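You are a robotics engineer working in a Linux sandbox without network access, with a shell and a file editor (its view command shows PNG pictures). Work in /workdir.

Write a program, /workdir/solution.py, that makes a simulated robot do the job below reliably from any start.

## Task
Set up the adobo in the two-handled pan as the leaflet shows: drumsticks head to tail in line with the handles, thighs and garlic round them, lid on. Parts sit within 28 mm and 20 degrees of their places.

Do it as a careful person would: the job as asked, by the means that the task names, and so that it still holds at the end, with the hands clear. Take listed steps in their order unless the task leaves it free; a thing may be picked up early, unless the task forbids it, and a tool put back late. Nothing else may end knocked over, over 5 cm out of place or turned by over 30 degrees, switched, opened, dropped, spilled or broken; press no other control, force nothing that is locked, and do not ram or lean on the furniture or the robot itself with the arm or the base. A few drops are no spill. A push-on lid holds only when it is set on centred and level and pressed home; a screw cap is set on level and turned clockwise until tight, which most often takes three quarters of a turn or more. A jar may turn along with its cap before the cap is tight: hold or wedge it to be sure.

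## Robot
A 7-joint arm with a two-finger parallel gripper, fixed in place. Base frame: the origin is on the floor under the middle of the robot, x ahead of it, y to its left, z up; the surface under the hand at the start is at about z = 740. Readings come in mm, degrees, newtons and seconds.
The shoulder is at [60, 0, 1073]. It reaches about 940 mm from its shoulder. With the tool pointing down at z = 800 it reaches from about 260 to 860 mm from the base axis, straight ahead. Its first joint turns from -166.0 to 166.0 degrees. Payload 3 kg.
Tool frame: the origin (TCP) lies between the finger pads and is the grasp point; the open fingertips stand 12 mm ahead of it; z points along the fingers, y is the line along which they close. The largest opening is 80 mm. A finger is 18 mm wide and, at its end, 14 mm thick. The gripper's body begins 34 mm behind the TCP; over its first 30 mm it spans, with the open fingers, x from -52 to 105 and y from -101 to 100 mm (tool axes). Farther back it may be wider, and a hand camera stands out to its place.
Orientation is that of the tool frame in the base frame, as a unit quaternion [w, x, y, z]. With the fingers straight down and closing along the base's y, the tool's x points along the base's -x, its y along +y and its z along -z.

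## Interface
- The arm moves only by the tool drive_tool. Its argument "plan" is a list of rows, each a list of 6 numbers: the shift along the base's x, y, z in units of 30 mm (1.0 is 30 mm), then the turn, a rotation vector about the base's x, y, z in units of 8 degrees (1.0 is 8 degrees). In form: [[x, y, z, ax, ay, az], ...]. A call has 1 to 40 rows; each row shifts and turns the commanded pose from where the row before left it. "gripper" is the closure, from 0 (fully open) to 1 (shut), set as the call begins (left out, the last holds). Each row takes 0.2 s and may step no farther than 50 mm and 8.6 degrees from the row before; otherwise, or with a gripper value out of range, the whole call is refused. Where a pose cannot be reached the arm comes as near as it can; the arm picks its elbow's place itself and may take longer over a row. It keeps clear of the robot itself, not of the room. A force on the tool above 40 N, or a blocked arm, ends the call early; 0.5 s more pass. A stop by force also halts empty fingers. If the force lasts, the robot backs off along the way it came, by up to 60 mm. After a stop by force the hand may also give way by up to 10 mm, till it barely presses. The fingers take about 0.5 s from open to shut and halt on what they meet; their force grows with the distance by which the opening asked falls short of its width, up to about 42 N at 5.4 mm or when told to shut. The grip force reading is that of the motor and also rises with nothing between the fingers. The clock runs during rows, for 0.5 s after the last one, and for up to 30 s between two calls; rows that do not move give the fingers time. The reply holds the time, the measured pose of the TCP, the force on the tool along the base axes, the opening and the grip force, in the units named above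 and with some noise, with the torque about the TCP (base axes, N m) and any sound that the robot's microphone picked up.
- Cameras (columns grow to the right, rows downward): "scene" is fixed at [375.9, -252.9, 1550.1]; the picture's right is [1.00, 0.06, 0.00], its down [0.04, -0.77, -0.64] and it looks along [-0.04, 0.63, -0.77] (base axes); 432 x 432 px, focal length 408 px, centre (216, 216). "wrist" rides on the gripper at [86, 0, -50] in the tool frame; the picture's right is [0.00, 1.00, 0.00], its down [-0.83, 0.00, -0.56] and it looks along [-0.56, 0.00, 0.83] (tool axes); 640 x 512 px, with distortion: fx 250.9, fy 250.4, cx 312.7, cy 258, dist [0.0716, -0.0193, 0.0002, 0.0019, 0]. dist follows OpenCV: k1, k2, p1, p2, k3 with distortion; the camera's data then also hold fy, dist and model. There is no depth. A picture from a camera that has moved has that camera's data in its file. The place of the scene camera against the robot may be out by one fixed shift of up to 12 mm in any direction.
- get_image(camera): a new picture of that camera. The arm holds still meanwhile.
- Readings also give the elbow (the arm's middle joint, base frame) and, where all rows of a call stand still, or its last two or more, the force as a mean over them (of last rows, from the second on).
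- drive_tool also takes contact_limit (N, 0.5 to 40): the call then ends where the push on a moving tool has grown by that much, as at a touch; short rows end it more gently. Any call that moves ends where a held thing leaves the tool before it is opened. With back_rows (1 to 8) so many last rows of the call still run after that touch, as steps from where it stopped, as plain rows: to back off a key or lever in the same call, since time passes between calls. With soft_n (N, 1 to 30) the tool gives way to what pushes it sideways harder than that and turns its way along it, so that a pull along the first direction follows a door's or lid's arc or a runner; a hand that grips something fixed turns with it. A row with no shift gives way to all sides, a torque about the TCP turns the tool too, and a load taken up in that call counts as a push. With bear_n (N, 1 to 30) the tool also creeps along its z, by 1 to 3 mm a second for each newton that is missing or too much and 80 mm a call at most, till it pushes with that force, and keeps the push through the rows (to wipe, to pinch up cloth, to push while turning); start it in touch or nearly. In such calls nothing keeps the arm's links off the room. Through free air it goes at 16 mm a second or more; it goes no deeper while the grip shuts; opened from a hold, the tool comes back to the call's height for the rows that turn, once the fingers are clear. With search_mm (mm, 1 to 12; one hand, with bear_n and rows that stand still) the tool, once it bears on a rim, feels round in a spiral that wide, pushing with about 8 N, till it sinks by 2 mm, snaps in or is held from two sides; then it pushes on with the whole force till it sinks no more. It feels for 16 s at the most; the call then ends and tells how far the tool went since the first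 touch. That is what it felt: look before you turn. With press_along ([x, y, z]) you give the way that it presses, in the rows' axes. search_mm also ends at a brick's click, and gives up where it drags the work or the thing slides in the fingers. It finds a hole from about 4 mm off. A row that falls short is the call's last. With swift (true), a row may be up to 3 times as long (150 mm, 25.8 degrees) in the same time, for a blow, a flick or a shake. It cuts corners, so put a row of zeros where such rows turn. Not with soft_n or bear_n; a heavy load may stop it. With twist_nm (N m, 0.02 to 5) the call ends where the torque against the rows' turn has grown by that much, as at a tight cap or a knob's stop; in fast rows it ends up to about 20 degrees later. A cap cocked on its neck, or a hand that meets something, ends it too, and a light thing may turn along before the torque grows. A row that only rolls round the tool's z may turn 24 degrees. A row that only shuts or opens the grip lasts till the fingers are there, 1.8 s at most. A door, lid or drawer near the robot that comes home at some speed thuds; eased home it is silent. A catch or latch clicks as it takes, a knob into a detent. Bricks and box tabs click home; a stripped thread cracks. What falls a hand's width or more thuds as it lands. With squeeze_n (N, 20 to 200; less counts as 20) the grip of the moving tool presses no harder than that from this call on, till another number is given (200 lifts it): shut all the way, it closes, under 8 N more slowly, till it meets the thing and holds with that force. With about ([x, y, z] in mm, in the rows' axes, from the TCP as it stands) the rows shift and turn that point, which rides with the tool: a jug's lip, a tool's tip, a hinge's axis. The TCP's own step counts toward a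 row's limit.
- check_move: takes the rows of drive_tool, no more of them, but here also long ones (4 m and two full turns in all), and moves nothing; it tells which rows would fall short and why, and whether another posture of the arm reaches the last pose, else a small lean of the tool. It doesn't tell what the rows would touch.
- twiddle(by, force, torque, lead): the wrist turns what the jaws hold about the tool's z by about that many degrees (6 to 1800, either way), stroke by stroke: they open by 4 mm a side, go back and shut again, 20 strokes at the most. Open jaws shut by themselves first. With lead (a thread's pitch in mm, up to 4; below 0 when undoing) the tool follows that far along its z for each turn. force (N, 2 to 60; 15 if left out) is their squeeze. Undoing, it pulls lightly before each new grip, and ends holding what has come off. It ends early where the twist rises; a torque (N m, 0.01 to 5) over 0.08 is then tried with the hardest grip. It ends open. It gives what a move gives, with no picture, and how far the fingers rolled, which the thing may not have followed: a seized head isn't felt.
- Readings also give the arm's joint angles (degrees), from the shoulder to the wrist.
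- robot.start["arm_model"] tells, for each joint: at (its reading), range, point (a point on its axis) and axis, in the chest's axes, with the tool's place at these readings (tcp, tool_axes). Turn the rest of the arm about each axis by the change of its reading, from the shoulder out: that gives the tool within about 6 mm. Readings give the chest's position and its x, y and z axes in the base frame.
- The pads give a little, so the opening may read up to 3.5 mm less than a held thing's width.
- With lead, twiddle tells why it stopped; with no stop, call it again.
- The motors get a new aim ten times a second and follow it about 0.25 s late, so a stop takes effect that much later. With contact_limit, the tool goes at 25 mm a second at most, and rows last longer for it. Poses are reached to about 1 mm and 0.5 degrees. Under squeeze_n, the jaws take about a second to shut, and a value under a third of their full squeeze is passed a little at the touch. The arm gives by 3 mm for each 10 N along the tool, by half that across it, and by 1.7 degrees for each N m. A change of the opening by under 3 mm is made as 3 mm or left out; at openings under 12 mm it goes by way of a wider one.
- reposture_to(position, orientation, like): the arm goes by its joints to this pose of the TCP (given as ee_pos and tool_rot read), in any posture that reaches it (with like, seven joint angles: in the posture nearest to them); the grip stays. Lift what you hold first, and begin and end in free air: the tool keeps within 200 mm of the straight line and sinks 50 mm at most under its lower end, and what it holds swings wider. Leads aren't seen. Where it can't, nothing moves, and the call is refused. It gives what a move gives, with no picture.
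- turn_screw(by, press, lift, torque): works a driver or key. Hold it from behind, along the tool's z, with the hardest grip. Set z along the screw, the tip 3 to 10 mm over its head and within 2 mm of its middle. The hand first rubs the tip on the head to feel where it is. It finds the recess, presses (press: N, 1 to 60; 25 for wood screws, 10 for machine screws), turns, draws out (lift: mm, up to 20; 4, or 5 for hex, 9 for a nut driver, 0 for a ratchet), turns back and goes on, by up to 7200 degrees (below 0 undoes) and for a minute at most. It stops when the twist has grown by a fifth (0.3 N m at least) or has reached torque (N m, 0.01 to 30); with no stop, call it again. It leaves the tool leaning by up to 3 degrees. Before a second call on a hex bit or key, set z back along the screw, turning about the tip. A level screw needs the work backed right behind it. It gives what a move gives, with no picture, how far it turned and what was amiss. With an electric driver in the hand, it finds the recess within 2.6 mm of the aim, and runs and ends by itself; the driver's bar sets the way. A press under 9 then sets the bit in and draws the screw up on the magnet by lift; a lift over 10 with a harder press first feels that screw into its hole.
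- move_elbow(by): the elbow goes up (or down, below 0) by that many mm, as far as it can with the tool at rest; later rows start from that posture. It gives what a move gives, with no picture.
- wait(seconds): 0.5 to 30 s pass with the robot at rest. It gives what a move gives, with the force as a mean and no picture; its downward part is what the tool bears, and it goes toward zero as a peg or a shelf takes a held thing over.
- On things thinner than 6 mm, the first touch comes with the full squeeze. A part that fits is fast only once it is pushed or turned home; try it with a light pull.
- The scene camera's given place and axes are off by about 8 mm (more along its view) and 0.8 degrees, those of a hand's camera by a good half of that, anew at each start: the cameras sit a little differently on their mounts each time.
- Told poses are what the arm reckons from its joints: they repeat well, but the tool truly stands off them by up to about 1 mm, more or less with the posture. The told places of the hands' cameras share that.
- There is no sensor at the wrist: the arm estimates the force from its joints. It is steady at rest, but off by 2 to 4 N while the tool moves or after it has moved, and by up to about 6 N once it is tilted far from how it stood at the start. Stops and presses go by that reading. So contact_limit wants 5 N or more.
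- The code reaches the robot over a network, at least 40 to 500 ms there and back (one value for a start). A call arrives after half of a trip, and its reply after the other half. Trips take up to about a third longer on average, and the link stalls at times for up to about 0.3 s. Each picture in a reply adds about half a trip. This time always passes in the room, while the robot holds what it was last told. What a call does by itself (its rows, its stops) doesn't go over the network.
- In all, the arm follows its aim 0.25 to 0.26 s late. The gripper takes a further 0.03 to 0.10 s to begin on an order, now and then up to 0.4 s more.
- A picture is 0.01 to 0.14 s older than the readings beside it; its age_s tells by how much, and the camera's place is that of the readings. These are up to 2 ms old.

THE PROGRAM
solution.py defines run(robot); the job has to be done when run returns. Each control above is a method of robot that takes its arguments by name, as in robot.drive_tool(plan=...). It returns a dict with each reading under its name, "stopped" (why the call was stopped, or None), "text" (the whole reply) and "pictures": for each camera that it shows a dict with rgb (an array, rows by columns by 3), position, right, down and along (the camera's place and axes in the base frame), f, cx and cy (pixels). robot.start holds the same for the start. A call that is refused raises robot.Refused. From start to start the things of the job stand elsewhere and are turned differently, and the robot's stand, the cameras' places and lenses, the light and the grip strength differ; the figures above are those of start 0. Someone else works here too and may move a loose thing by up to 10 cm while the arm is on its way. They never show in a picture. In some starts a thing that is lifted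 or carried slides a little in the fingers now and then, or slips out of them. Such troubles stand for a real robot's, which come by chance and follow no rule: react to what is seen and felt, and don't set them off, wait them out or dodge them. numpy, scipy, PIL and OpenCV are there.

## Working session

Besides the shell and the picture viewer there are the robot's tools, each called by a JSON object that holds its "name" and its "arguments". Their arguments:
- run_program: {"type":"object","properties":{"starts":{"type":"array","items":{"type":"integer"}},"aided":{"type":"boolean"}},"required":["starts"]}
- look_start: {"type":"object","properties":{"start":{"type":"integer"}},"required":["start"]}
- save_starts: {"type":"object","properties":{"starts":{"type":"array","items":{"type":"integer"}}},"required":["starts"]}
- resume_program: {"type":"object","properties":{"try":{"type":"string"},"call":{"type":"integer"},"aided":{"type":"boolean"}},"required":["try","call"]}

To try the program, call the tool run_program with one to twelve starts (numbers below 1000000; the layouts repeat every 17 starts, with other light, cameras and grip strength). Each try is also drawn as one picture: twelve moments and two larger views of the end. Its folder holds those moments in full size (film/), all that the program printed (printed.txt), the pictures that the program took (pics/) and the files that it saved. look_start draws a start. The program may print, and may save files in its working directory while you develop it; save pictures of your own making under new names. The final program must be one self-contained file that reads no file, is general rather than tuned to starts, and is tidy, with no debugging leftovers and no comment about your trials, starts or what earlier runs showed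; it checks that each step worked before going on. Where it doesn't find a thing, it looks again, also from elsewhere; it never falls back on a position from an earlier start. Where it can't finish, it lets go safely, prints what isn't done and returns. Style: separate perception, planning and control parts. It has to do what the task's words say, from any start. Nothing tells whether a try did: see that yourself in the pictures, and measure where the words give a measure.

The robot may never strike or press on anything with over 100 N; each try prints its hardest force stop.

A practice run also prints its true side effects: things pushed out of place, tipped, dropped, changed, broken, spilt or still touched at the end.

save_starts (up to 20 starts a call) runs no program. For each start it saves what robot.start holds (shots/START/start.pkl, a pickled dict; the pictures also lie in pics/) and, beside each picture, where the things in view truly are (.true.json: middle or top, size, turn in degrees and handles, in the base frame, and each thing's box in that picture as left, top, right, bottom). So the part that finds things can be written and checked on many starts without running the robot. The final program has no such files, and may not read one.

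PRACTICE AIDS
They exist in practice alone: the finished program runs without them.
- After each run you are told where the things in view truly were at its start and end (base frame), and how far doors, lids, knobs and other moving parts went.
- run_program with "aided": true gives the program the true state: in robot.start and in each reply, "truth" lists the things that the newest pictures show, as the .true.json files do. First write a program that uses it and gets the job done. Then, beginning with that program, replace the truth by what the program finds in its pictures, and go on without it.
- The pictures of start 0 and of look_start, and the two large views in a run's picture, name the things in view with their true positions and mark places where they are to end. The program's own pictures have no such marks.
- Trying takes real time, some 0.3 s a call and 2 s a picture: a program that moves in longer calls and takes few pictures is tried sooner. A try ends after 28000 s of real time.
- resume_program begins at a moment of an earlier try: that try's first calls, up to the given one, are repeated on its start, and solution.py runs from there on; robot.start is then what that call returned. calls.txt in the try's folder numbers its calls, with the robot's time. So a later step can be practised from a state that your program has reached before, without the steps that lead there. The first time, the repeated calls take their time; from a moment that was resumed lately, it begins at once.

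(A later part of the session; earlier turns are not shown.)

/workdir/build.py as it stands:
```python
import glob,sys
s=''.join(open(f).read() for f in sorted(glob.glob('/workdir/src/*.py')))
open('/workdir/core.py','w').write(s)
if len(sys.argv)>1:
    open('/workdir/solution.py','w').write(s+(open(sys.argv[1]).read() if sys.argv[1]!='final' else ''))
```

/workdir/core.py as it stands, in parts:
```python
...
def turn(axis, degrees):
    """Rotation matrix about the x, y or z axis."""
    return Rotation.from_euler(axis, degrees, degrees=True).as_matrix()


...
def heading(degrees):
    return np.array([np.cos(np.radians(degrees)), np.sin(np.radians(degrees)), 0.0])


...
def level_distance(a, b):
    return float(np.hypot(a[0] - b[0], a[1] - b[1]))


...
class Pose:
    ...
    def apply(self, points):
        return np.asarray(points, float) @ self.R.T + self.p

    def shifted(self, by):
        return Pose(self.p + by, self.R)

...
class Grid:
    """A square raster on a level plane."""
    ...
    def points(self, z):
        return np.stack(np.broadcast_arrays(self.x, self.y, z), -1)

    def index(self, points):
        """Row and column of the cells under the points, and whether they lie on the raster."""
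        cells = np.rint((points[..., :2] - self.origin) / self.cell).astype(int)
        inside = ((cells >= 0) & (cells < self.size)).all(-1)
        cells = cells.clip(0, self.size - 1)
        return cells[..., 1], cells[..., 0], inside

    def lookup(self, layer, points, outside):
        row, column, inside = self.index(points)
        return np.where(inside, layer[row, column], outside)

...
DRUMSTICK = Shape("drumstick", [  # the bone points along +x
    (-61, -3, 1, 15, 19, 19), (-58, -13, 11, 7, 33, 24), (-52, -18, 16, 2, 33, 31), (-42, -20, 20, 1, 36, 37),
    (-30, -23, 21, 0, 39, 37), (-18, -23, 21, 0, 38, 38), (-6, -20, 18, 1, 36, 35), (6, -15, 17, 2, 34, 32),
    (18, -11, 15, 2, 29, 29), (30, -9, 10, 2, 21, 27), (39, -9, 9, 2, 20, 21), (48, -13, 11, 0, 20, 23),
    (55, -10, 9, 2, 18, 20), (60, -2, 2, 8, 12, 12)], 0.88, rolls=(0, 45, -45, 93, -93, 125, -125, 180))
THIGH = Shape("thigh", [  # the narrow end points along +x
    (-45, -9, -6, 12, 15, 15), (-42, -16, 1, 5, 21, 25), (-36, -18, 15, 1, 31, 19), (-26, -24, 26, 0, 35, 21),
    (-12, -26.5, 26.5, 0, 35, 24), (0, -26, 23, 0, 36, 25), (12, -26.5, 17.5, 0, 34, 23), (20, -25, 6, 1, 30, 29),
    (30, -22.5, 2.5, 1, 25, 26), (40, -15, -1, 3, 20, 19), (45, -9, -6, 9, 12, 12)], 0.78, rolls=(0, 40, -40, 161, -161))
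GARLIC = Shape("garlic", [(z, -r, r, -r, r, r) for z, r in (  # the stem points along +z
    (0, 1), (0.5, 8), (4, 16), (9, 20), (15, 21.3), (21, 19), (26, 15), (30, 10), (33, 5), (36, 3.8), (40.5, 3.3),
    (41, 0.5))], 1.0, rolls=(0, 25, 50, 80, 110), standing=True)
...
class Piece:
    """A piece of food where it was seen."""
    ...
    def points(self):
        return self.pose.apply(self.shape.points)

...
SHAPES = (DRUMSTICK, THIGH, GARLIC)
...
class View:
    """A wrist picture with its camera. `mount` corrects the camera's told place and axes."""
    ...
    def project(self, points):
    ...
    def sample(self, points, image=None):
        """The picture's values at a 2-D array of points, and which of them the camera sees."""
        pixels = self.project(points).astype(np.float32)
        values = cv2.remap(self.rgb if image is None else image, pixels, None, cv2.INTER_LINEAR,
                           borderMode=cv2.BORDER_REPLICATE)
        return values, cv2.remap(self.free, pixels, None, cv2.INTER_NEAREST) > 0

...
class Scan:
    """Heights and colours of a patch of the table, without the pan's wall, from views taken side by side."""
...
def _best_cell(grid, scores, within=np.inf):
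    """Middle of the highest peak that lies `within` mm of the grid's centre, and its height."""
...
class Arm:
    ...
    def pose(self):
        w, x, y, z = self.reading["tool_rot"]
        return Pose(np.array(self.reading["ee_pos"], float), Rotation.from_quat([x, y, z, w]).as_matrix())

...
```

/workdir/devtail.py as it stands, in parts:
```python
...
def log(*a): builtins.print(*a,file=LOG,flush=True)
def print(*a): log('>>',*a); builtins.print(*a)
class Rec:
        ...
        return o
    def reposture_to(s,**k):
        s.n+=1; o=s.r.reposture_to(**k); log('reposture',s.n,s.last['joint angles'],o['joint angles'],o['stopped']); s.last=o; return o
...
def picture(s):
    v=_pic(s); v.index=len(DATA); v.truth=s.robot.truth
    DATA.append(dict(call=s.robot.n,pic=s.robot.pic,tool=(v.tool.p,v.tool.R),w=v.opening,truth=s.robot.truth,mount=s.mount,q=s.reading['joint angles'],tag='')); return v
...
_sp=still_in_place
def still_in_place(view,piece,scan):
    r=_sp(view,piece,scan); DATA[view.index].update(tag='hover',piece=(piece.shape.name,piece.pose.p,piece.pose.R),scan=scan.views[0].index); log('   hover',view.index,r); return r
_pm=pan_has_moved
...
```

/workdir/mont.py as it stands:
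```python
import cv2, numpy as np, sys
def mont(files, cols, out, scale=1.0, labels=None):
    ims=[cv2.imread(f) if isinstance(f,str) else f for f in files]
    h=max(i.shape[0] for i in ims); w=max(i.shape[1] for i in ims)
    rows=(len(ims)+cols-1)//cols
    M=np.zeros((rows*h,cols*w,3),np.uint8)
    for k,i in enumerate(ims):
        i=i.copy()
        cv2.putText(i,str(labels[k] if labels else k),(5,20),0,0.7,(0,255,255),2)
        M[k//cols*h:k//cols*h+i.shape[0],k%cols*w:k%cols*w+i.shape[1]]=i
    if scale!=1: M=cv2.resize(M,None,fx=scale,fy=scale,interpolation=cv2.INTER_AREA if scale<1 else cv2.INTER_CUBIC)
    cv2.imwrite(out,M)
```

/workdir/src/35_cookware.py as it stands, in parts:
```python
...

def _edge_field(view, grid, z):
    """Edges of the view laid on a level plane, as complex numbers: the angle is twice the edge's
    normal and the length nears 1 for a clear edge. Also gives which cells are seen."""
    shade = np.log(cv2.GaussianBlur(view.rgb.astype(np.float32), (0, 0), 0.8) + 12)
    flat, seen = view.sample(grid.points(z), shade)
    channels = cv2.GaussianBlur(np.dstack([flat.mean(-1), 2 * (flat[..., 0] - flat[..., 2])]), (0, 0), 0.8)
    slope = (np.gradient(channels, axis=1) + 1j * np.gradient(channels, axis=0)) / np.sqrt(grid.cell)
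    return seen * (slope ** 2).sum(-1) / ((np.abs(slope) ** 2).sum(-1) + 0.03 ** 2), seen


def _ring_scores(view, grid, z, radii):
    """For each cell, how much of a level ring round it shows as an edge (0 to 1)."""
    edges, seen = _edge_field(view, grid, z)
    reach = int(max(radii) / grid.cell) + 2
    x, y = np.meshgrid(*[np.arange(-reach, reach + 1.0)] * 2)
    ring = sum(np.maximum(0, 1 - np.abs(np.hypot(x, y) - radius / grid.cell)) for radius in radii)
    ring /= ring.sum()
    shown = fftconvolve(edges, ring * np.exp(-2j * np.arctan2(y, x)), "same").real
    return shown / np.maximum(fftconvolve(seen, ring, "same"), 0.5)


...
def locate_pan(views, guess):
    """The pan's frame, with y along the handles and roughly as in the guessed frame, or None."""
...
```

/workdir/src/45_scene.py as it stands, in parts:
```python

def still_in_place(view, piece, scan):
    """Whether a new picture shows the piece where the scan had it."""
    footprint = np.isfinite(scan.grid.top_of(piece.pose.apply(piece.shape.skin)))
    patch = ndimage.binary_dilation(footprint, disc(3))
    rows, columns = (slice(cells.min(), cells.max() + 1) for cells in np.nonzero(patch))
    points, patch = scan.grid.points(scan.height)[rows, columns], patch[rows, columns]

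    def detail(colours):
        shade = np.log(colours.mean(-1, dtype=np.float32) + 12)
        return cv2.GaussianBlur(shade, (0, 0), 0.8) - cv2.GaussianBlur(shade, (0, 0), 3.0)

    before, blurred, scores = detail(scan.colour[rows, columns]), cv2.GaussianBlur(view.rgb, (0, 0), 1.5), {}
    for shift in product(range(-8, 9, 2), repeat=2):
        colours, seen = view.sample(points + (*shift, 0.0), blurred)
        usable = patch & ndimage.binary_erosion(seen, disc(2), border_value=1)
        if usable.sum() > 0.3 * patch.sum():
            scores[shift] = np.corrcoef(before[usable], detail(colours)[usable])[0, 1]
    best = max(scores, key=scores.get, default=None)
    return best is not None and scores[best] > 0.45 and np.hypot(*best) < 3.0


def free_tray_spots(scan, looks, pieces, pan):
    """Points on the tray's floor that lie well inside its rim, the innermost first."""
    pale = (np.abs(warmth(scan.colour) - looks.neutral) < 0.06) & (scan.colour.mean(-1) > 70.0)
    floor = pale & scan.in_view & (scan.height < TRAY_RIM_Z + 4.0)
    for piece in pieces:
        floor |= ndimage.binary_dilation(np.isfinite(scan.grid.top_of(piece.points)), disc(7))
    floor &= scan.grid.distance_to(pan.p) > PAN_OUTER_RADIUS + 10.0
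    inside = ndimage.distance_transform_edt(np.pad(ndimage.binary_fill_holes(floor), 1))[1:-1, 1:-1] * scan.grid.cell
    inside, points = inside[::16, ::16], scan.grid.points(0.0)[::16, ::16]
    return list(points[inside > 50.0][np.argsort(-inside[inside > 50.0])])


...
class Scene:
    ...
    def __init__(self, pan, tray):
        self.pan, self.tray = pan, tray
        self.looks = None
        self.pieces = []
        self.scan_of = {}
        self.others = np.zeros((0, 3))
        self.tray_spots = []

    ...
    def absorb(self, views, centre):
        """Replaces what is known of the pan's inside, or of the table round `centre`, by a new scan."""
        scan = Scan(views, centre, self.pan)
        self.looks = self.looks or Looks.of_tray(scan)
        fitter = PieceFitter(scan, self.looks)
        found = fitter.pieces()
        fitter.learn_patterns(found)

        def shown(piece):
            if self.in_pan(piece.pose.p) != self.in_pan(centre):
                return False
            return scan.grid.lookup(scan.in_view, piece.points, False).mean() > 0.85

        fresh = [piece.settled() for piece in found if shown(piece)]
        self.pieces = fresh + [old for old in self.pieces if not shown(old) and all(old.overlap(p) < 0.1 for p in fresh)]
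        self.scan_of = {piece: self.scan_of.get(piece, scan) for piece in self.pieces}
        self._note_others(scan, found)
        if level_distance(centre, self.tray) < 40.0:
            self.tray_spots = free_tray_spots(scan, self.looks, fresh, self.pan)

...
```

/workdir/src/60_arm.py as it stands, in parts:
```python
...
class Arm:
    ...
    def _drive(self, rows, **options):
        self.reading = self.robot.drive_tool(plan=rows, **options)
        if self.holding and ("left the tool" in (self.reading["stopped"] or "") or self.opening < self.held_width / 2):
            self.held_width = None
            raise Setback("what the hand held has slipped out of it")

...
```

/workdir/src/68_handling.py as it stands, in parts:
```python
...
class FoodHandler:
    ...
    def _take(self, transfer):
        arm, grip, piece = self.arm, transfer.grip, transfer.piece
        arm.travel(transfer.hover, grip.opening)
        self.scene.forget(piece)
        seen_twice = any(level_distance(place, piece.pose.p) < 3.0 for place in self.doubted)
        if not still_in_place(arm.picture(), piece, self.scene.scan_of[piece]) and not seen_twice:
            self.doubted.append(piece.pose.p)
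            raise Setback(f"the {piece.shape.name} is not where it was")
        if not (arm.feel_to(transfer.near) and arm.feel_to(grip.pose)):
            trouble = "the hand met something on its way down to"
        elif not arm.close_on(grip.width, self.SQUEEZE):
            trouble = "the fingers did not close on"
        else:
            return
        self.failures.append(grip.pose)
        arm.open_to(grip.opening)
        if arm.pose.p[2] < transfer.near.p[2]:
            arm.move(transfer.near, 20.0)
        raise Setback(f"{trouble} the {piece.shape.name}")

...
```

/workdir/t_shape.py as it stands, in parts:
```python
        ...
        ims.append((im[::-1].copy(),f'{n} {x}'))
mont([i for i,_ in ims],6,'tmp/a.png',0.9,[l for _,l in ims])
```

{"name": "run_program", "arguments": {"starts": [34,35]}}

```text
start 34: the program ran to its end; ended at 407 s after 207 calls; force stops 0; side effects: none; picture: runs/012_start34/film.png
truly, at the start (base frame, mm): two handled pan middle [344.0, 442.0, 775.0], turned -40.0 degrees; seasoned chicken drumstick middle [428.0, 141.0, 763.0], turned -46.0 degrees; seasoned chicken drumstick middle [481.0, 192.0, 763.0], turned -46.0 degrees; seasoned chicken drumstick middle [534.0, 244.0, 763.0], turned -46.0 degrees; seasoned chicken thigh middle [580.0, 301.0, 761.0], turned 44.0 degrees; whole garlic head middle [511.0, 71.0, 764.0], turned -46.0 degrees; seasoned chicken thigh middle [643.0, 237.0, 761.0], turned 44.0 degrees; whole garlic head middle [575.0, 134.0, 764.0], turned -46.0 degrees; knobbed pan lid middle [60.0, 709.0, 771.0], turned 29.0 degrees
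truly, at the end (base frame, mm): two handled pan middle [344.0, 442.0, 775.0], turned -40.0 degrees; seasoned chicken drumstick middle [344.0, 442.0, 763.0], turned -130.0 degrees; seasoned chicken drumstick middle [304.0, 478.0, 763.0], turned 51.0 degrees; seasoned chicken drumstick middle [389.0, 407.0, 763.0], turned 56.0 degrees; seasoned chicken thigh middle [402.0, 511.0, 761.0], turned -36.0 degrees; whole garlic head middle [269.0, 508.0, 764.0], turned 3.0 degrees; seasoned chicken thigh middle [294.0, 372.0, 761.0], turned 143.0 degrees; whole garlic head middle [423.0, 375.0, 764.0], turned 18.0 degrees; knobbed pan lid middle [346.0, 443.0, 835.0], turned -4.0 degrees
Looking again: the garlic is not where it was.
The adobo is laid out and the lid is on.

start 35: the program ran to its end; ended at 460 s after 207 calls; force stops 0; side effects: none; picture: runs/012_start35/film.png
truly, at the start (base frame, mm): two handled pan middle [395.0, 464.0, 775.0], turned -45.0 degrees; seasoned chicken drumstick middle [497.0, 186.0, 763.0], turned -51.0 degrees; seasoned chicken drumstick middle [555.0, 232.0, 763.0], turned -51.0 degrees; seasoned chicken drumstick middle [612.0, 279.0, 763.0], turned -51.0 degrees; seasoned chicken thigh middle [663.0, 331.0, 761.0], turned 39.0 degrees; whole garlic head middle [573.0, 109.0, 764.0], turned -51.0 degrees; seasoned chicken thigh middle [720.0, 261.0, 761.0], turned 39.0 degrees; whole garlic head middle [643.0, 165.0, 764.0], turned -51.0 degrees; knobbed pan lid middle [122.0, 731.0, 771.0], turned 133.0 degrees; white enamel tray middle [614.0, 234.0, 747.0], turned -51.0 degrees
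truly, at the end (base frame, mm): two handled pan middle [395.0, 464.0, 775.0], turned -45.0 degrees; seasoned chicken drumstick middle [394.0, 464.0, 763.0], turned -134.0 degrees; seasoned chicken drumstick middle [357.0, 503.0, 763.0], turned 46.0 degrees; seasoned chicken drumstick middle [439.0, 428.0, 763.0], turned 52.0 degrees; seasoned chicken thigh middle [460.0, 529.0, 761.0], turned -41.0 degrees; whole garlic head middle [323.0, 537.0, 764.0], turned 9.0 degrees; seasoned chicken thigh middle [332.0, 399.0, 761.0], turned 137.0 degrees; whole garlic head middle [469.0, 390.0, 764.0], turned -52.0 degrees; knobbed pan lid middle [395.0, 466.0, 835.0], turned 102.0 degrees
Looking again: the garlic is not where it was.
The adobo is laid out and the lid is on.
```

```bash
cd /workdir
cat runs/012_start34/log.txt; echo; cat runs/012_start35/log.txt; echo; cat runs/012_start34/printed.txt; head -5 runs/012_start34/calls.txt; ls runs/012_start34
```

```text
scan 6 call 18 [520. 202.] [345.2 441.8] -40.5 others 0 4s d(535,244,763 y-46 t0 m0.89) d(481,192,763 y-47 t0 m0.88) d(428,141,763 y-47 t0 m0.86) g(512,72,764 y160 t0 m0.82) g(576,134,764 y-160 t0 m0.76) t(580,302,760 y44 t0 m0.89) t(644,238,760 y45 t0 m0.85)
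PLAN d(428,141,763 y-47 t0 m0.86) -> (0, 0) cost 0.5 grip 0.2 at [-13.  -1.   1.] z 764 skew 0 lean [-0.  0.] open 59 w 44 | place [ -0.  -0. 765.] tilt 0 z 766 lean [-0.  0.] yaw 111>-8 2s
   hover 9 True
   closed 24 43.5 18.3 [1.5, 1.5, -0.2]
   over 10 False 0.46 0.44 [3.5 5.7] z 853.0 w 43.5
scan 11 call 40 pan [345.3 441.8] -40.5 others 0 3s d[-1,-1,763 y-90 t0 m0.85 fit0.05]
PLAN d(481,192,763 y-47 t0 m0.88) -> (-50, 0) cost 3.2 grip 0.2 at [-13.  -1.   1.] z 764 skew 0 lean [-0.  0.] open 60 w 44 | place [-56.  -0. 788.] tilt 0 z 789 lean [-0.  0.] yaw -73>-14 3s
   hover 14 True
   closed 46 43.5 18.8 [-0.8, 1.9, 0.1]
   over 15 False 0.56 0.56 [-0.1  1. ] z 854.0 w 43.4
scan 16 call 62 pan [345.3 441.7] -40.5 others 0 3s d[-0,-1,763 y-89 t0 m0.82 fit0.04] d[-54,0,763 y90 t0 m0.81 fit0.14]
PLAN d(535,244,763 y-46 t0 m0.89) -> (50, 0) cost 6.6 grip 5.2 at [-37.  -4.   7.] z 770 skew 7 lean [-0.  0.] open 55 w 45 | place [ 56.  -0. 767.] tilt 5 z 774 lean [-0.  5.] yaw 110>185 3s
   hover 19 True
   closed 68 43.0 18.4 [-0.2, 1.1, 1.2]
   over 20 False 0.42 0.42 [0.4 0. ] z 859.0 w 41.8
scan 21 call 84 pan [345.3 441.7] -40.5 others 0 4s d[57,2,763 y97 t0 m0.78 fit0.33] d[0,-1,763 y-89 t0 m0.84 fit0.07] d[-53,1,763 y89 t0 m0.78 fit0.12]
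PLAN t(580,302,760 y44 t0 m0.89) -> (0, 92) cost 5.7 grip 0.3 at [-8.  0.  0.] z 760 skew 0 lean [-0.  0.] open 69 w 53 | place [ -0.  90. 804.] tilt 0 z 804 lean [-0.  0.] yaw 14>-97 5s
   hover 24 True
   closed 90 50.0 17.3 [0.3, 0.3, 0.9]
   over 25 False 0.44 0.44 [0.  0.9] z 850.0 w 48.5
scan 26 call 106 pan [345.4 441.8] -40.5 others 0 3s d[56,3,763 y96 t0 m0.85 fit0.31] d[-0,-1,763 y-91 t0 m0.82 fit0.06] d[-54,1,763 y91 t0 m0.78 fit0.16] t[-1,89,760 y5 t0 m0.83 fit0.27]
PLAN t(644,238,760 y45 t0 m0.85) -> (0, -92) cost 5.5 grip 0.3 at [-8.  0.  0.] z 760 skew 0 lean [-0.  0.] open 69 w 53 | place [  0. -90. 804.] tilt 0 z 804 lean [-0.  0.] yaw 23>82 1s
   hover 29 True
   closed 112 50.2 19.1 [0.4, -1.2, 0.1]
   over 30 False 0.45 0.45 [-1.   0.7] z 849.0 w 48.1
scan 31 call 128 pan [345.4 441.8] -40.5 others 0 4s d[-0,-1,763 y-90 t0 m0.86 fit0.04] d[57,2,763 y95 t0 m0.85 fit0.26] d[-54,1,763 y91 t0 m0.80 fit0.15] t[-1,89,760 y6 t0 m0.88 fit0.30] t[5,-87,760 y-176 t0 m0.87 fit0.27]
PLAN g(512,72,764 y160 t0 m0.82) -> (-100, 0) cost 2.0 grip 0.0 at [ 0. -0. -3.] z 762 skew 65 lean [-0.  0.] open 59 w 43 | place [-103.   -0.  784.] tilt 0 z 781 lean [-0.  0.] yaw 36>57 11s
   hover 34 False
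>> Looking again: the garlic is not where it was.
scan 35 call 138 [511.  72.] [345.4 441.8] -40.5 others 0 2s g(576,134,764 y40 t0 m0.78) g(511,71,764 y20 t0 m0.76)
scan 38 call 144 pan [345.5 441.8] -40.5 others 0 4s d[-0,-1,763 y-91 t0 m0.86 fit0.03] d[57,2,763 y96 t0 m0.84 fit0.31] d[-54,0,763 y90 t0 m0.78 fit0.13] t[5,-87,760 y-176 t0 m0.85 fit0.26] t[-1,90,760 y7 t0 m0.84 fit0.35]
PLAN g(511,71,764 y20 t0 m0.76) -> (-100, 0) cost 2.0 grip 0.0 at [ 0. -0. -3.] z 762 skew 55 lean [-0.  0.] open 58 w 42 | place [-103.    0.  784.] tilt 0 z 781 lean [-0.  0.] yaw 66>57 10s
   hover 41 True
   closed 150 41.8 18.8 [1.5, 2.2, 0.8]
   over 42 False 0.38 0.38 [-0.8  1.1] z 851.0 w 41.8
scan 43 call 166 pan [345.  441.8] -40.5 others 0 4s d[-0,-1,763 y-91 t0 m0.87 fit0.06] d[57,3,763 y96 t0 m0.78 fit0.30] d[-54,1,763 y92 t0 m0.78 fit0.15] g[-101,0,764 y-140 t0 m0.79 fit0.04] t[0,90,760 y5 t0 m0.89 fit0.23] t[5,-86,760 y-178 t0 m0.86 fit0.27]
PLAN g(576,134,764 y40 t0 m0.78) -> (100, 0) cost 2.2 grip 0.0 at [ 0. -0. -3.] z 762 skew 35 lean [-0.  0.] open 59 w 43 | place [103.   0. 784.] tilt 0 z 781 lean [-0.  0.] yaw 60>94 5s
   hover 46 True
   closed 172 41.7 20.2 [0.8, -0.4, 0.8]
   over 47 False 0.82 0.82 [0.9 0.1] z 850.0 w 41.7
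scan 48 call 188 pan [345.3 441.8] -40.5 others 0 4s d[-1,-1,763 y-90 t0 m0.86 fit0.03] d[58,2,763 y96 t0 m0.84 fit0.30] d[-55,1,763 y90 t0 m0.79 fit0.16] g[104,1,764 y81 t0 m0.89 fit0.15] g[-100,1,764 y-79 t0 m0.86 fit0.04] t[5,-87,760 y-175 t0 m0.88 fit0.27] t[-1,90,760 y7 t0 m0.84 fit0.37]
   lid 51 (array([ 60.8, 708.8]), array([-3.6, 13.4]))
   lid 52 (array([ 60.8, 708.4]), array([-0. , -0.4]))
   closed 195 38.9 34.7 [1.3, -0.4, 1.6]
   ! 198 stopped in row 3: the force on the tool changed by as much as was asked; the commanded pose now lies on the row's line, as far along as the tool got [345.4, 442.3, 858.1] [-0.1, -2.7, 0.5] 38.9 [57.6, 16.6, -0.5, 132.6, 0.3, 30.4, 0.0] []
   lid 53 (array([346.8, 443.5]), array([1.5, 1.8]))
>> The adobo is laid out and the lid is on.
real 334

scan 6 call 18 [594. 240.] [394.5 464.3] -45.1 others 0 4s d(496,187,763 y-52 t0 m0.87) d(554,233,763 y-52 t0 m0.85) d(612,280,763 y-51 t0 m0.80) g(572,110,764 y60 t0 m0.79) g(643,166,764 y80 t0 m0.72) t(720,262,760 y39 t0 m0.83) t(663,332,760 y39 t0 m0.80)
PLAN d(496,187,763 y-52 t0 m0.87) -> (0, 0) cost 0.5 grip 0.2 at [-13.  -1.   1.] z 764 skew 0 lean [-0.  0.] open 60 w 44 | place [ -0.   0. 765.] tilt 0 z 766 lean [-0.  0.] yaw 103>-9 2s
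   hover 9 True
   closed 24 43.2 19.6 [-1.3, 0.4, 1.1]
   over 10 False 0.37 0.37 [-0.6  0.8] z 853.0 w 43.2
scan 11 call 40 pan [394.4 464.3] -45.1 others 3 3s d[0,-0,763 y-89 t0 m0.79 fit0.05]
PLAN d(554,233,763 y-52 t0 m0.85) -> (-50, 0) cost 3.2 grip 0.2 at [-13.  -1.   1.] z 764 skew 0 lean [-0.  0.] open 60 w 44 | place [-56.   0. 788.] tilt 0 z 789 lean [-0.  0.] yaw 102>165 3s
   hover 14 True
   closed 46 43.2 20.0 [-1.0, -1.3, 0.0]
   over 15 False 0.46 0.46 [-3.5 -1.3] z 853.0 w 43.2
scan 16 call 62 pan [394.4 464.3] -45.1 others 9 3s d[-55,-0,763 y90 t0 m0.86 fit0.18] d[-0,-1,763 y-90 t0 m0.79 fit0.03]
PLAN d(612,280,763 y-51 t0 m0.80) -> (50, 0) cost 6.2 grip 4.3 at [-37.  -4.   1.] z 764 skew 7 lean [-0.  0.] open 56 w 45 | place [ 56.  -0. 773.] tilt 5 z 774 lean [-0.  5.] yaw 106>183 2s
   hover 19 True
   closed 68 42.5 19.3 [-0.3, 0.6, -1.1]
   over 20 False 0.35 0.35 [0.5 0.7] z 853.0 w 40.7
scan 21 call 84 pan [394.3 464.3] -45.1 others 12 3s d[56,6,763 y97 t0 m0.83 fit0.35] d[-55,0,763 y91 t0 m0.85 fit0.19] d[-1,-1,763 y-90 t0 m0.75 fit0.03]
PLAN t(663,332,760 y39 t0 m0.80) -> (0, 92) cost 5.8 grip 0.3 at [-8.  0.  0.] z 760 skew 0 lean [-0.  0.] open 69 w 53 | place [ -0.  90. 804.] tilt 0 z 804 lean [-0.  0.] yaw 10>-99 5s
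   hover 24 True
   closed 90 49.0 19.9 [0.7, 0.5, 1.9]
   over 25 False 0.4 0.4 [ 2.5 -0.3] z 850.0 w 49.0
scan 26 call 106 pan [394.3 464.4] -45.1 others 27 4s d[-55,0,763 y90 t0 m0.87 fit0.17] d[56,6,763 y97 t0 m0.82 fit0.37] d[-0,-1,763 y-89 t0 m0.76 fit0.07] t[0,92,760 y4 t0 m0.78 fit0.18]
PLAN t(720,262,760 y39 t0 m0.83) -> (0, -92) cost 5.5 grip 0.3 at [-8.  0.  0.] z 760 skew 0 lean [-0.  0.] open 69 w 53 | place [ -0. -90. 804.] tilt 0 z 804 lean [-0.  0.] yaw 18>80 1s
   hover 29 True
   closed 112 49.3 19.6 [0.2, 0.8, 0.2]
   over 30 False 0.41 0.41 [ 1.9 -0.3] z 849.0 w 49.0
scan 31 call 128 pan [394.4 464.4] -45.1 others 15 4s d[-54,1,763 y90 t0 m0.85 fit0.16] d[55,5,763 y97 t0 m0.82 fit0.36] d[-1,-1,763 y-89 t0 m0.81 fit0.05] t[2,-91,760 y-177 t0 m0.88 fit0.14] t[-0,92,760 y4 t0 m0.82 fit0.19]
PLAN g(572,110,764 y60 t0 m0.79) -> (-100, 0) cost 2.0 grip 0.1 at [-0. -0. -3.] z 762 skew -0 lean [-0.  0.] open 58 w 42 | place [-103.    0.  784.] tilt 0 z 781 lean [-0.  0.] yaw 48>56 12s
   hover 34 False
>> Looking again: the garlic is not where it was.
scan 35 call 138 [571. 110.] [394.4 464.4] -45.1 others 15 2s g(642,166,764 y100 t0 m0.74) g(572,110,764 y60 t0 m0.84)
scan 38 call 144 pan [394.3 464.3] -45.1 others 20 4s d[56,6,763 y96 t0 m0.82 fit0.32] d[-55,1,763 y90 t0 m0.84 fit0.17] d[-0,-1,763 y-90 t0 m0.81 fit0.03] t[1,-91,760 y-177 t0 m0.87 fit0.13] t[-1,92,760 y4 t0 m0.80 fit0.21]
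PLAN g(572,110,764 y60 t0 m0.84) -> (-100, 0) cost 2.0 grip 0.1 at [ 0. -0. -3.] z 762 skew -0 lean [-0.  0.] open 58 w 42 | place [-103.   -0.  784.] tilt 0 z 781 lean [-0.  0.] yaw 48>56 10s
   hover 41 False
   closed 150 41.4 19.6 [-1.7, 0.2, -0.7]
   over 42 False 0.31 0.31 [-1.7  0.2] z 851.0 w 41.4
scan 43 call 166 pan [394.4 464.3] -45.1 others 7 5s d[-55,1,763 y91 t0 m0.86 fit0.19] d[56,6,763 y97 t0 m0.82 fit0.35] d[-0,-1,763 y-89 t0 m0.80 fit0.07] g[-103,1,764 y-35 t0 m0.89 fit0.10] t[1,-90,760 y-177 t0 m0.88 fit0.13] t[-1,92,760 y5 t0 m0.81 fit0.23]
PLAN g(642,166,764 y100 t0 m0.74) -> (100, 0) cost 2.4 grip 0.0 at [ 0. -0. -3.] z 762 skew 35 lean [-0.  0.] open 59 w 43 | place [103.  -0. 784.] tilt 0 z 781 lean [-0.  0.] yaw 119>91 5s
   hover 46 True
   closed 172 41.8 20.4 [-0.5, 0.0, -1.8]
   over 47 False 0.96 0.96 [-0.   0.3] z 851.0 w 41.8
scan 48 call 188 pan [394.3 464.4] -45.1 others 15 6s d[-54,0,763 y90 t0 m0.82 fit0.14] d[-1,-1,763 y-90 t0 m0.80 fit0.05] d[56,6,763 y95 t0 m0.75 fit0.29] g[107,-1,764 y-115 t0 m0.83 fit0.25] g[-101,-1,764 y-135 t0 m0.79 fit0.05] t[1,-90,760 y-178 t0 m0.89 fit0.10] t[-1,93,760 y5 t0 m0.79 fit0.27]
   lid 51 (array([121.4, 732.1]), array([-1.8,  0.4]))
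   lid 52 (array([121.1, 731.7]), array([-0.3, -0.4]))
   closed 195 39.2 20.1 [-1.2, 0.6, -0.2]
   ! 198 stopped in row 3: the force on the tool changed by as much as was asked; the commanded pose now lies on the row's line, as far along as the tool got [394.4, 465.9, 857.5] [0.0, -0.9, -2.5] 39.2 [35.8, 24.0, 18.3, 122.2, -12.5, 35.5, 8.7] []
   lid 53 (array([393.9, 466.2]), array([-0.4,  1.8]))
>> The adobo is laid out and the lid is on.
real 364

Looking again: the garlic is not where it was.
The adobo is laid out and the lid is on.
1 3.2 s drive_tool
2 3.2 s get_image
3 6.3 s drive_tool
4 6.4 s get_image
5 9.4 s drive_tool
calls.txt
data.pkl
film
film.png
log.txt
pics
printed.txt
solution.py
```

View /workdir/runs/012_start34/film.png

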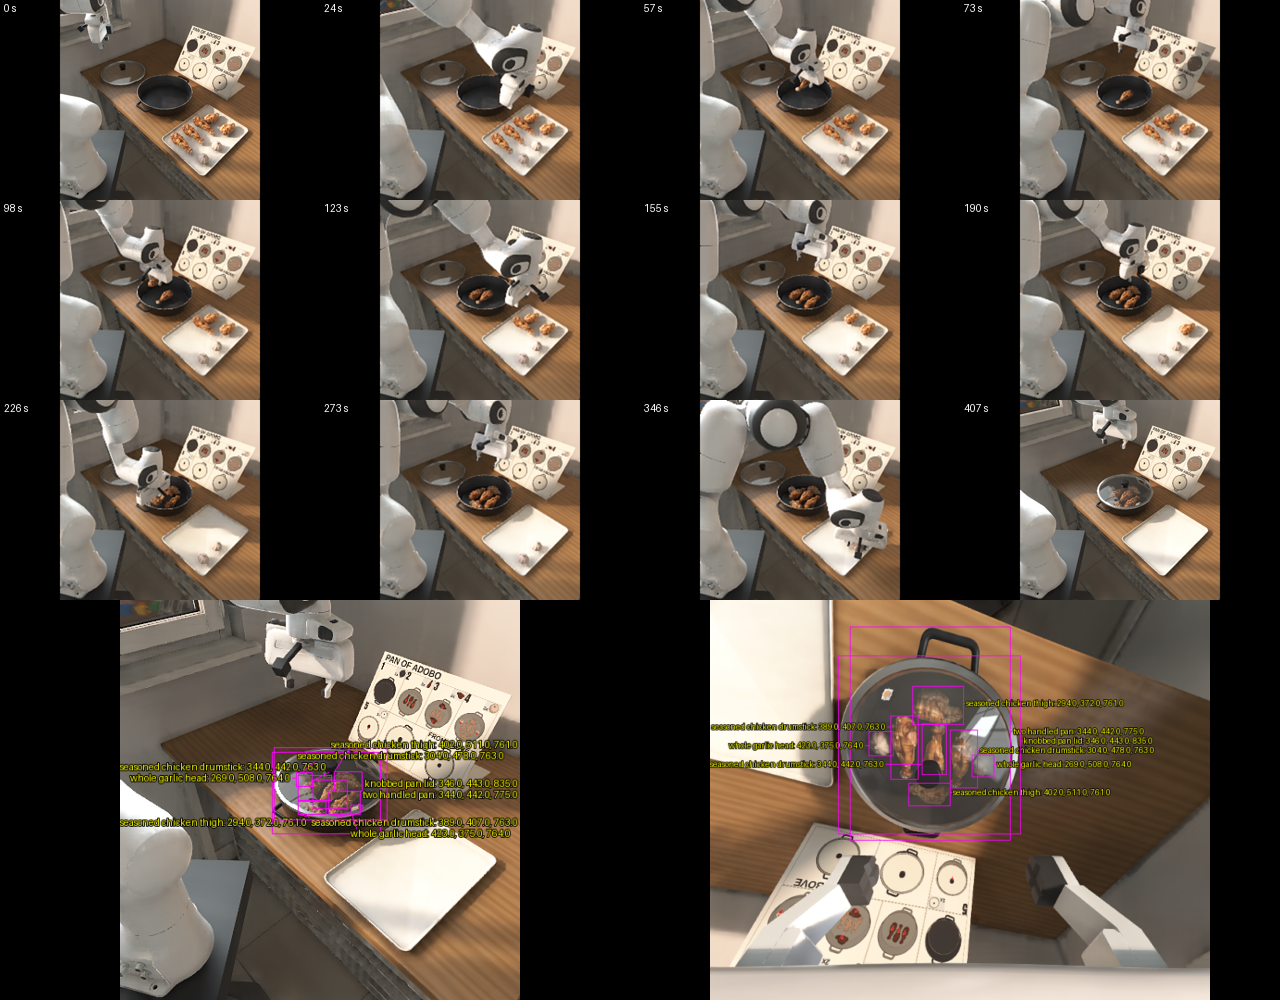

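```bash
cd /workdir && cat > dl.py <<'E'
import pickle,os,glob,numpy as np,cv2,core
from core import *
from mont import mont
SH={s.name:s for s in SHAPES}
def load(run): return pickle.load(open(f'runs/{run}/data.pkl','rb'))
def view(D,i): 
    d=D[i]; return View(d['pic'],Pose(*d['tool']),d['w'],D[-1]['mount'])
def scan(D,i): return Scan([view(D,k) for k in range(i,i+3)],D[i]['centre'],Pose(*D[i]['pan']))
def tr(T,n): return [t for t in T if n in t['name']]
def hmap(s):
    c=cv2.applyColorMap(np.uint8(np.clip((s.height-734)*3,0,255)),cv2.COLORMAP_JET); c[~s.known]//=3; return c
E
cat > t_hover.py <<'E'
from dl import *
import sys
ims=[]
for r in sys.argv[1:]:
    D=load(r); cache={}
    for i,d in enumerate(D):
        if d['tag']!='hover' or d['piece'][0]!='garlic': continue
        s=cache.setdefault(d['scan'],None) or scan(D,d['scan']); cache[d['scan']]=s
        p=Piece(SH[d['piece'][0]],Pose(*d['piece'][1:])); v=view(D,i)
        g=Grid(p.pose.p,45,.45); h=s.grid.lookup(s.height,g.points(0),744.)
        row=[v.sample(g.points(h))[0]]+[w.sample(g.points(h))[0] for w in s.views[:2]]+[s.grid.lookup(s.colour,g.points(0)[...,None,:].repeat(1,-2)[...,0,:],0) if 0 else cv2.resize(v.rgb[150:400,190:440],(201,201))]
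        ims+=[np.uint8(x[...,::-1]) for x in row]
mont(ims,8,'tmp/a.png',0.8)
E
python3 t_hover.py 012_start34 012_start35
```

```text
(no output)
```

View /workdir/tmp/a.png

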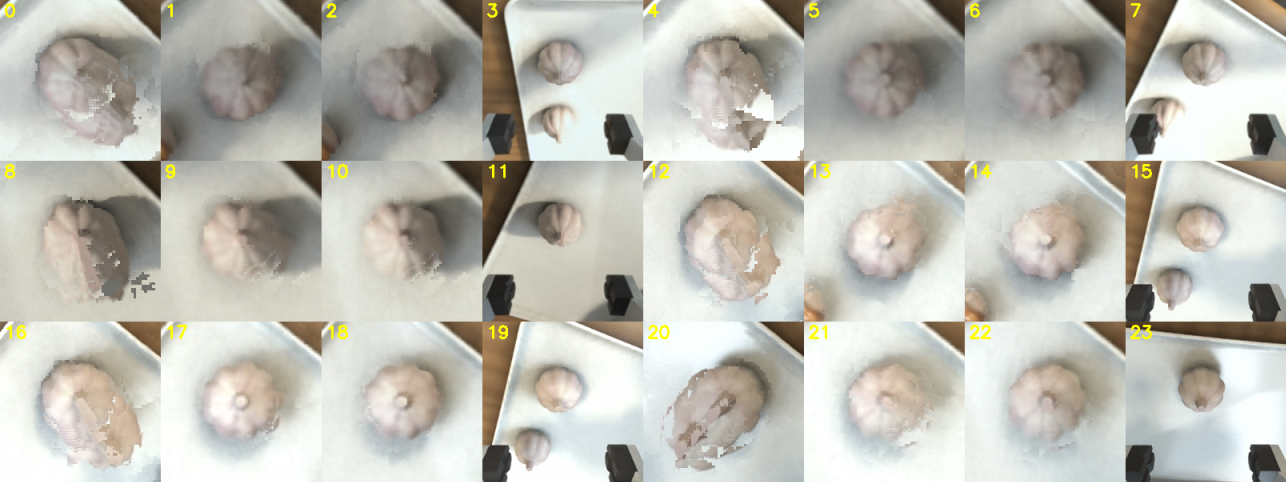

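```bash
cd /workdir && cat > t_hover.py <<'E'
from dl import *
import sys, devlib
def outline_scores(view,piece,sig=2.0,floor=0.012):
    points, normals = piece.pose.apply(piece.shape.skin), piece.shape.skin_normals @ piece.pose.R.T
    sights = points - view.camera.p
    grazed = np.abs((sights * normals).sum(1)) < 0.06 * np.linalg.norm(sights, axis=1)
    points, normals = points[grazed], normals[grazed]
    pix=view.project(points); _,keep=np.unique(np.rint(pix/4),axis=0,return_index=True); points,normals=points[keep],normals[keep]
    outward = view.project(points + normals) - view.project(points)
    shade=np.log(view.rgb.astype(np.float32)+12)
    ch=cv2.GaussianBlur(np.dstack([shade.mean(-1),2*(shade[...,0]-shade[...,2])]),(0,0),sig)
    slope=np.gradient(ch,axis=1)+1j*np.gradient(ch,axis=0)
    e=(slope**2).sum(-1)/((np.abs(slope)**2).sum(-1)+floor**2)
    g=Grid((0,0),12,1.0); sh=g.points(0).reshape(-1,1,3)
    val,seen=view.sample(points+sh,np.dstack([e.real,e.imag]).astype(np.float32))
    a=2*np.arctan2(outward[:,1],outward[:,0])
    sc=((val[...,0]*np.cos(a)+val[...,1]*np.sin(a))*seen).sum(1)/np.maximum(seen.sum(1),.3*len(points))
    return g,sc.reshape(g.x.shape)
rng=np.random.default_rng(0)
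def test(tag,v,p):
    g,sc=outline_scores(v,p); c,b=core._best_cell(g,sc); near=core._best_cell(g,sc,3.0)[1]
    neg=[]
    for k in range(6):
        q=Piece(p.shape,Pose(p.pose.p+rng.uniform(10,60)*heading(rng.uniform(0,360)),turn('z',rng.uniform(-20,20))@p.pose.R))
        g,s2=outline_scores(v,q); b2=s2.max(); n2=core._best_cell(g,s2,3.0)[1]; neg.append(n2 if n2>b2-.05 else 0)
    print(tag,p.shape.name[0],round(p.tilt),'%.2f %.2f'%(b,near),c[:2].round(1),'neg %.2f'%max(neg))
for r in sys.argv[1:]:
    D=load(r)
    for i,d in enumerate(D):
        if d['tag']=='hover': test(r[-2:]+f'/{i}',view(D,i),Piece(SH[d['piece'][0]],Pose(*d['piece'][1:])))
for r in devlib.RUNS:
    D,m=devlib.load(r)
    for i,d in enumerate(D):
        if d['tag']=='hover':
            T=tr(d['truth'],'chicken')+tr(d['truth'],'garlic'); t=min(T,key=lambda t:level_distance(t['centre'],d['tool'][0]))
            if t['tilt']<8 and t['name'][-1]!='k' or i<12: test(r[-2:]+f'/{i}',devlib.view(d,m),Piece({'k':DRUMSTICK,'h':THIGH,'d':GARLIC}[t['name'][-1]],Pose(np.array(t['centre']),turn('z',t['yaw']))))
E
python3 t_hover.py 012_start34 012_start35 | paste - - 
```

```text
34/9 d 0 0.83 0.83 [0.1 0.1] neg 0.00	34/14 d 0 0.86 0.86 [1.1 0.2] neg 0.10
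34/19 d 0 0.84 0.84 [ 0.2 -0.2] neg 0.22	34/24 t 0 0.80 0.80 [1.8 0.5] neg 0.00
34/29 t 0 0.83 0.83 [0.2 0.6] neg 0.39	34/34 g 0 0.61 0.61 [-0.1  0.5] neg 0.00
34/41 g 0 0.62 0.62 [0.4 0.4] neg 0.18	34/46 g 0 0.56 0.56 [ 0.3 -0. ] neg 0.05
35/9 d 0 0.85 0.85 [-0.1  0. ] neg 0.20	35/14 d 0 0.86 0.86 [-0.   0.1] neg 0.18
35/19 d 0 0.84 0.84 [-0.1 -1. ] neg 0.00	35/24 t 0 0.82 0.82 [1.7 1.5] neg 0.00
35/29 t 0 0.81 0.81 [1.  1.4] neg 0.13	35/34 g 0 0.67 0.67 [1.4 0.6] neg 0.19
35/41 g 0 0.64 0.64 [0.8 0.8] neg 0.00	35/46 g 0 0.79 0.79 [-0.5  1.3] neg 0.10
17/9 d 0 0.83 0.83 [-0.4 -0.6] neg 0.00	17/24 t 0 0.79 0.79 [0.1 1. ] neg 0.00
17/29 t 0 0.83 0.83 [-0.   0.8] neg 0.16	17/34 g 0 0.61 0.61 [0.5 1.3] neg 0.00
17/39 g 0 0.64 0.64 [1.2 0.9] neg 0.07	19/9 d 0 0.81 0.81 [-0.7 -0.8] neg 0.00
19/24 t 0 0.83 0.83 [0.7 1.3] neg 0.08	19/29 t 0 0.82 0.82 [0.3 1.1] neg 0.25
19/34 g 0 0.59 0.59 [0.9 0.5] neg 0.17	19/39 g 0 0.59 0.59 [1.8 1.1] neg 0.16
22/9 d 0 0.81 0.81 [-0.3 -0.4] neg 0.35	22/24 t 0 0.83 0.83 [-0.5  0.1] neg 0.00
22/29 t 0 0.81 0.81 [1.  0.8] neg 0.00	22/34 g 0 0.59 0.59 [ 0.1 -0.3] neg 0.16
22/39 g 0 0.59 0.59 [1.1 0.1] neg 0.10	26/9 d 0 0.84 0.84 [-0.2 -0.7] neg 0.00
26/24 t 0 0.80 0.80 [-0.1  0.6] neg 0.00	26/29 t 0 0.83 0.83 [0.4 0.2] neg 0.06
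26/34 g 0 0.66 0.66 [-0.4 -0. ] neg 0.00	26/39 g 0 0.61 0.61 [-0.1 -0.4] neg 0.02
28/9 d 0 0.84 0.84 [ 0.5 -0.2] neg 0.00	28/24 t 0 0.75 0.75 [1.1 0.9] neg 0.00
28/29 t 0 0.83 0.83 [1.8 0. ] neg 0.26	28/34 g 0 0.62 0.62 [ 1.  -0.7] neg 0.35
28/39 g 0 0.53 0.53 [0.2 0. ] neg 0.21	30/9 d 0 0.87 0.87 [ 0.6 -0.2] neg 0.38
30/24 t 0 0.77 0.77 [1.2 0.1] neg 0.28	30/29 t 0 0.83 0.83 [ 1.6 -0.1] neg 0.00
30/34 g 0 0.64 0.64 [1.1 0.1] neg 0.21	30/39 g 0 0.63 0.63 [ 1.1 -0. ] neg 0.00
32/9 d 0 0.78 0.78 [-0.3 -0.4] neg 0.40	32/24 t 0 0.78 0.78 [-0.6  1.8] neg 0.00
32/29 t 0 0.75 0.75 [-1.1  1.9] neg 0.24	32/34 g 0 0.53 0.53 [-0.1 -0.2] neg 0.11
32/39 g 0 0.48 0.48 [-0.9 -3.6] neg 0.01	33/9 d 0 0.85 0.85 [ 0.4 -1.5] neg 0.00
33/24 t 0 0.82 0.82 [0.1 0.2] neg 0.00	33/29 t 0 0.81 0.81 [-0.6  0.7] neg 0.00
33/34 g 0 0.69 0.69 [0.9 0.7] neg 0.08	33/39 g 0 0.69 0.69 [-0.2 -0.3] neg 0.12
```

```bash
cd /workdir && cat > ed.py <<'E'
def sub(f,a,b):
    f='/workdir/'+f; s=open(f).read(); assert s.count(a)==1,(f,a,s.count(a)); open(f,'w').write(s.replace(a,b))
def cut(f,a,b,new=''):
    """replace from a up to (not including) b"""
    f='/workdir/'+f; s=open(f).read(); assert s.count(a)==1,(f,a,s.count(a)); i=s.index(a); j=s.index(b,i+len(a)) if b else len(s); open(f,'w').write(s[:i]+new+s[j:])
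E
python3 - <<'E'
from ed import *
cut('src/35_cookware.py','def _edge_field(view, grid, z):','def _ring_scores','''def _edges(shade, blur, faint):
    """Edges in a picture of log brightness, as complex numbers: the angle is twice the edge's normal,
    and the length nears 1 where the slope is well over `faint`."""
    channels = cv2.GaussianBlur(np.dstack([shade.mean(-1), 2 * (shade[..., 0] - shade[..., 2])]), (0, 0), blur)
    slope = np.gradient(channels, axis=1) + 1j * np.gradient(channels, axis=0)
    return (slope ** 2).sum(-1) / ((np.abs(slope) ** 2).sum(-1) + faint ** 2)


def _edge_field(view, grid, z):
    """Edges of the view laid on a level plane, and which cells are seen."""
    shade = np.log(cv2.GaussianBlur(view.rgb.astype(np.float32), (0, 0), 0.8) + 12)
    flat, seen = view.sample(grid.points(z), shade)
    return seen * _edges(flat, 0.8, 0.03 * np.sqrt(grid.cell)), seen


''')
cut('src/45_scene.py','def still_in_place(view, piece, scan):','def free_tray_spots','''def still_in_place(view, piece):
    """Whether a picture from close by shows the piece's outline where the piece is thought to be."""
    points, normals = piece.pose.apply(piece.shape.skin), piece.shape.skin_normals @ piece.pose.R.T
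    sights = points - view.camera.p
    grazed = np.flatnonzero(np.abs((sights * normals).sum(1)) < 0.06 * np.linalg.norm(sights, axis=1))
    grazed = grazed[np.unique(np.rint(view.project(points[grazed]) / 4), axis=0, return_index=True)[1]]
    outward = (view.project(points[grazed] + normals[grazed]) - view.project(points[grazed])) @ (1, 1j)
    edges = _edges(np.log(view.rgb.astype(np.float32) + 12), 2.0, 0.012)
    shifts = Grid((0.0, 0.0), 12.0, 1.0)
    found, seen = view.sample(points[grazed] + shifts.points(0.0).reshape(-1, 1, 3),
                              np.dstack([edges.real, edges.imag]).astype(np.float32))
    agreement = (found @ (1, 1j) * np.exp(-2j * np.angle(outward))).real * seen
    scores = (agreement.sum(1) / np.maximum(seen.sum(1), 0.3 * len(grazed))).reshape(shifts.x.shape)
    return _best_cell(shifts, scores, 3.5)[1] > max(0.42, scores.max() - 0.05)


''')
sub('src/45_scene.py','        self.scan_of = {}\n','')
sub('src/45_scene.py','        self.scan_of = {piece: self.scan_of.get(piece, scan) for piece in self.pieces}\n','')
sub('src/68_handling.py','still_in_place(arm.picture(), piece, self.scene.scan_of[piece])','still_in_place(arm.picture(), piece)')
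sub('devtail.py','''def still_in_place(view,piece,scan):
    r=_sp(view,piece,scan); DATA[view.index].update(tag='hover',piece=(piece.shape.name,piece.pose.p,piece.pose.R),scan=scan.views[0].index);''','''def still_in_place(view,piece):
    r=_sp(view,piece); DATA[view.index].update(tag='hover',piece=(piece.shape.name,piece.pose.p,piece.pose.R));''')
E
python3 build.py devtail.py && python3 - <<'E'
import sys; sys.path.insert(0,'/workdir')
from dl import *
D=load('012_start35')
print([still_in_place(view(D,i),Piece(SH[d['piece'][0]],Pose(*d['piece'][1:]))) for i,d in enumerate(D) if d['tag']=='hover'])
print([still_in_place(view(D,i),Piece(SH[d['piece'][0]],Pose(*d['piece'][1:]).shifted([5,4,0]))) for i,d in enumerate(D) if d['tag']=='hover'])
print(locate_pan([view(D,3)],Pose(*D[6]['pan'])).p, D[6]['pan'][0])
E
cat > lg.py <<'E'
"""short view of run logs: lg.py 013 -> unusual lines + last pan scan"""
import sys,glob,re
for f in sorted(glob.glob(f'/workdir/runs/{sys.argv[1]}*/log.txt'),key=lambda f:int(re.search(r'start(\d+)',f)[1])):
    L=open(f).read().split('\n'); print('==',f.split('/')[3],'plans',sum(l.startswith('PLAN') for l in L),[l for l in L if l.startswith('real')])
    for i,l in enumerate(L):
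        if (l.startswith('>>') and 'laid out' not in l) or l.startswith('reposture') or (l.startswith('   !') and not L[i-1].startswith('   closed') or 'left the' in l): print('  ',i,re.sub('; the commanded pose now.*?got','',l)[:210])
    P=[l for l in L if l.startswith('scan') and ' pan ' in l]
    if P: print('   fits',re.findall(r'fit(\d\.\d+)',P[-1]))
E
```

```text
[np.True_, np.True_, np.True_, np.True_, np.True_, np.True_, np.True_, np.True_]
[np.False_, np.False_, np.False_, np.True_, np.True_, np.False_, np.False_, np.False_]
[394.50525697 464.37863513   0.        ] [394.50856441 464.33657614   0.        ]
```

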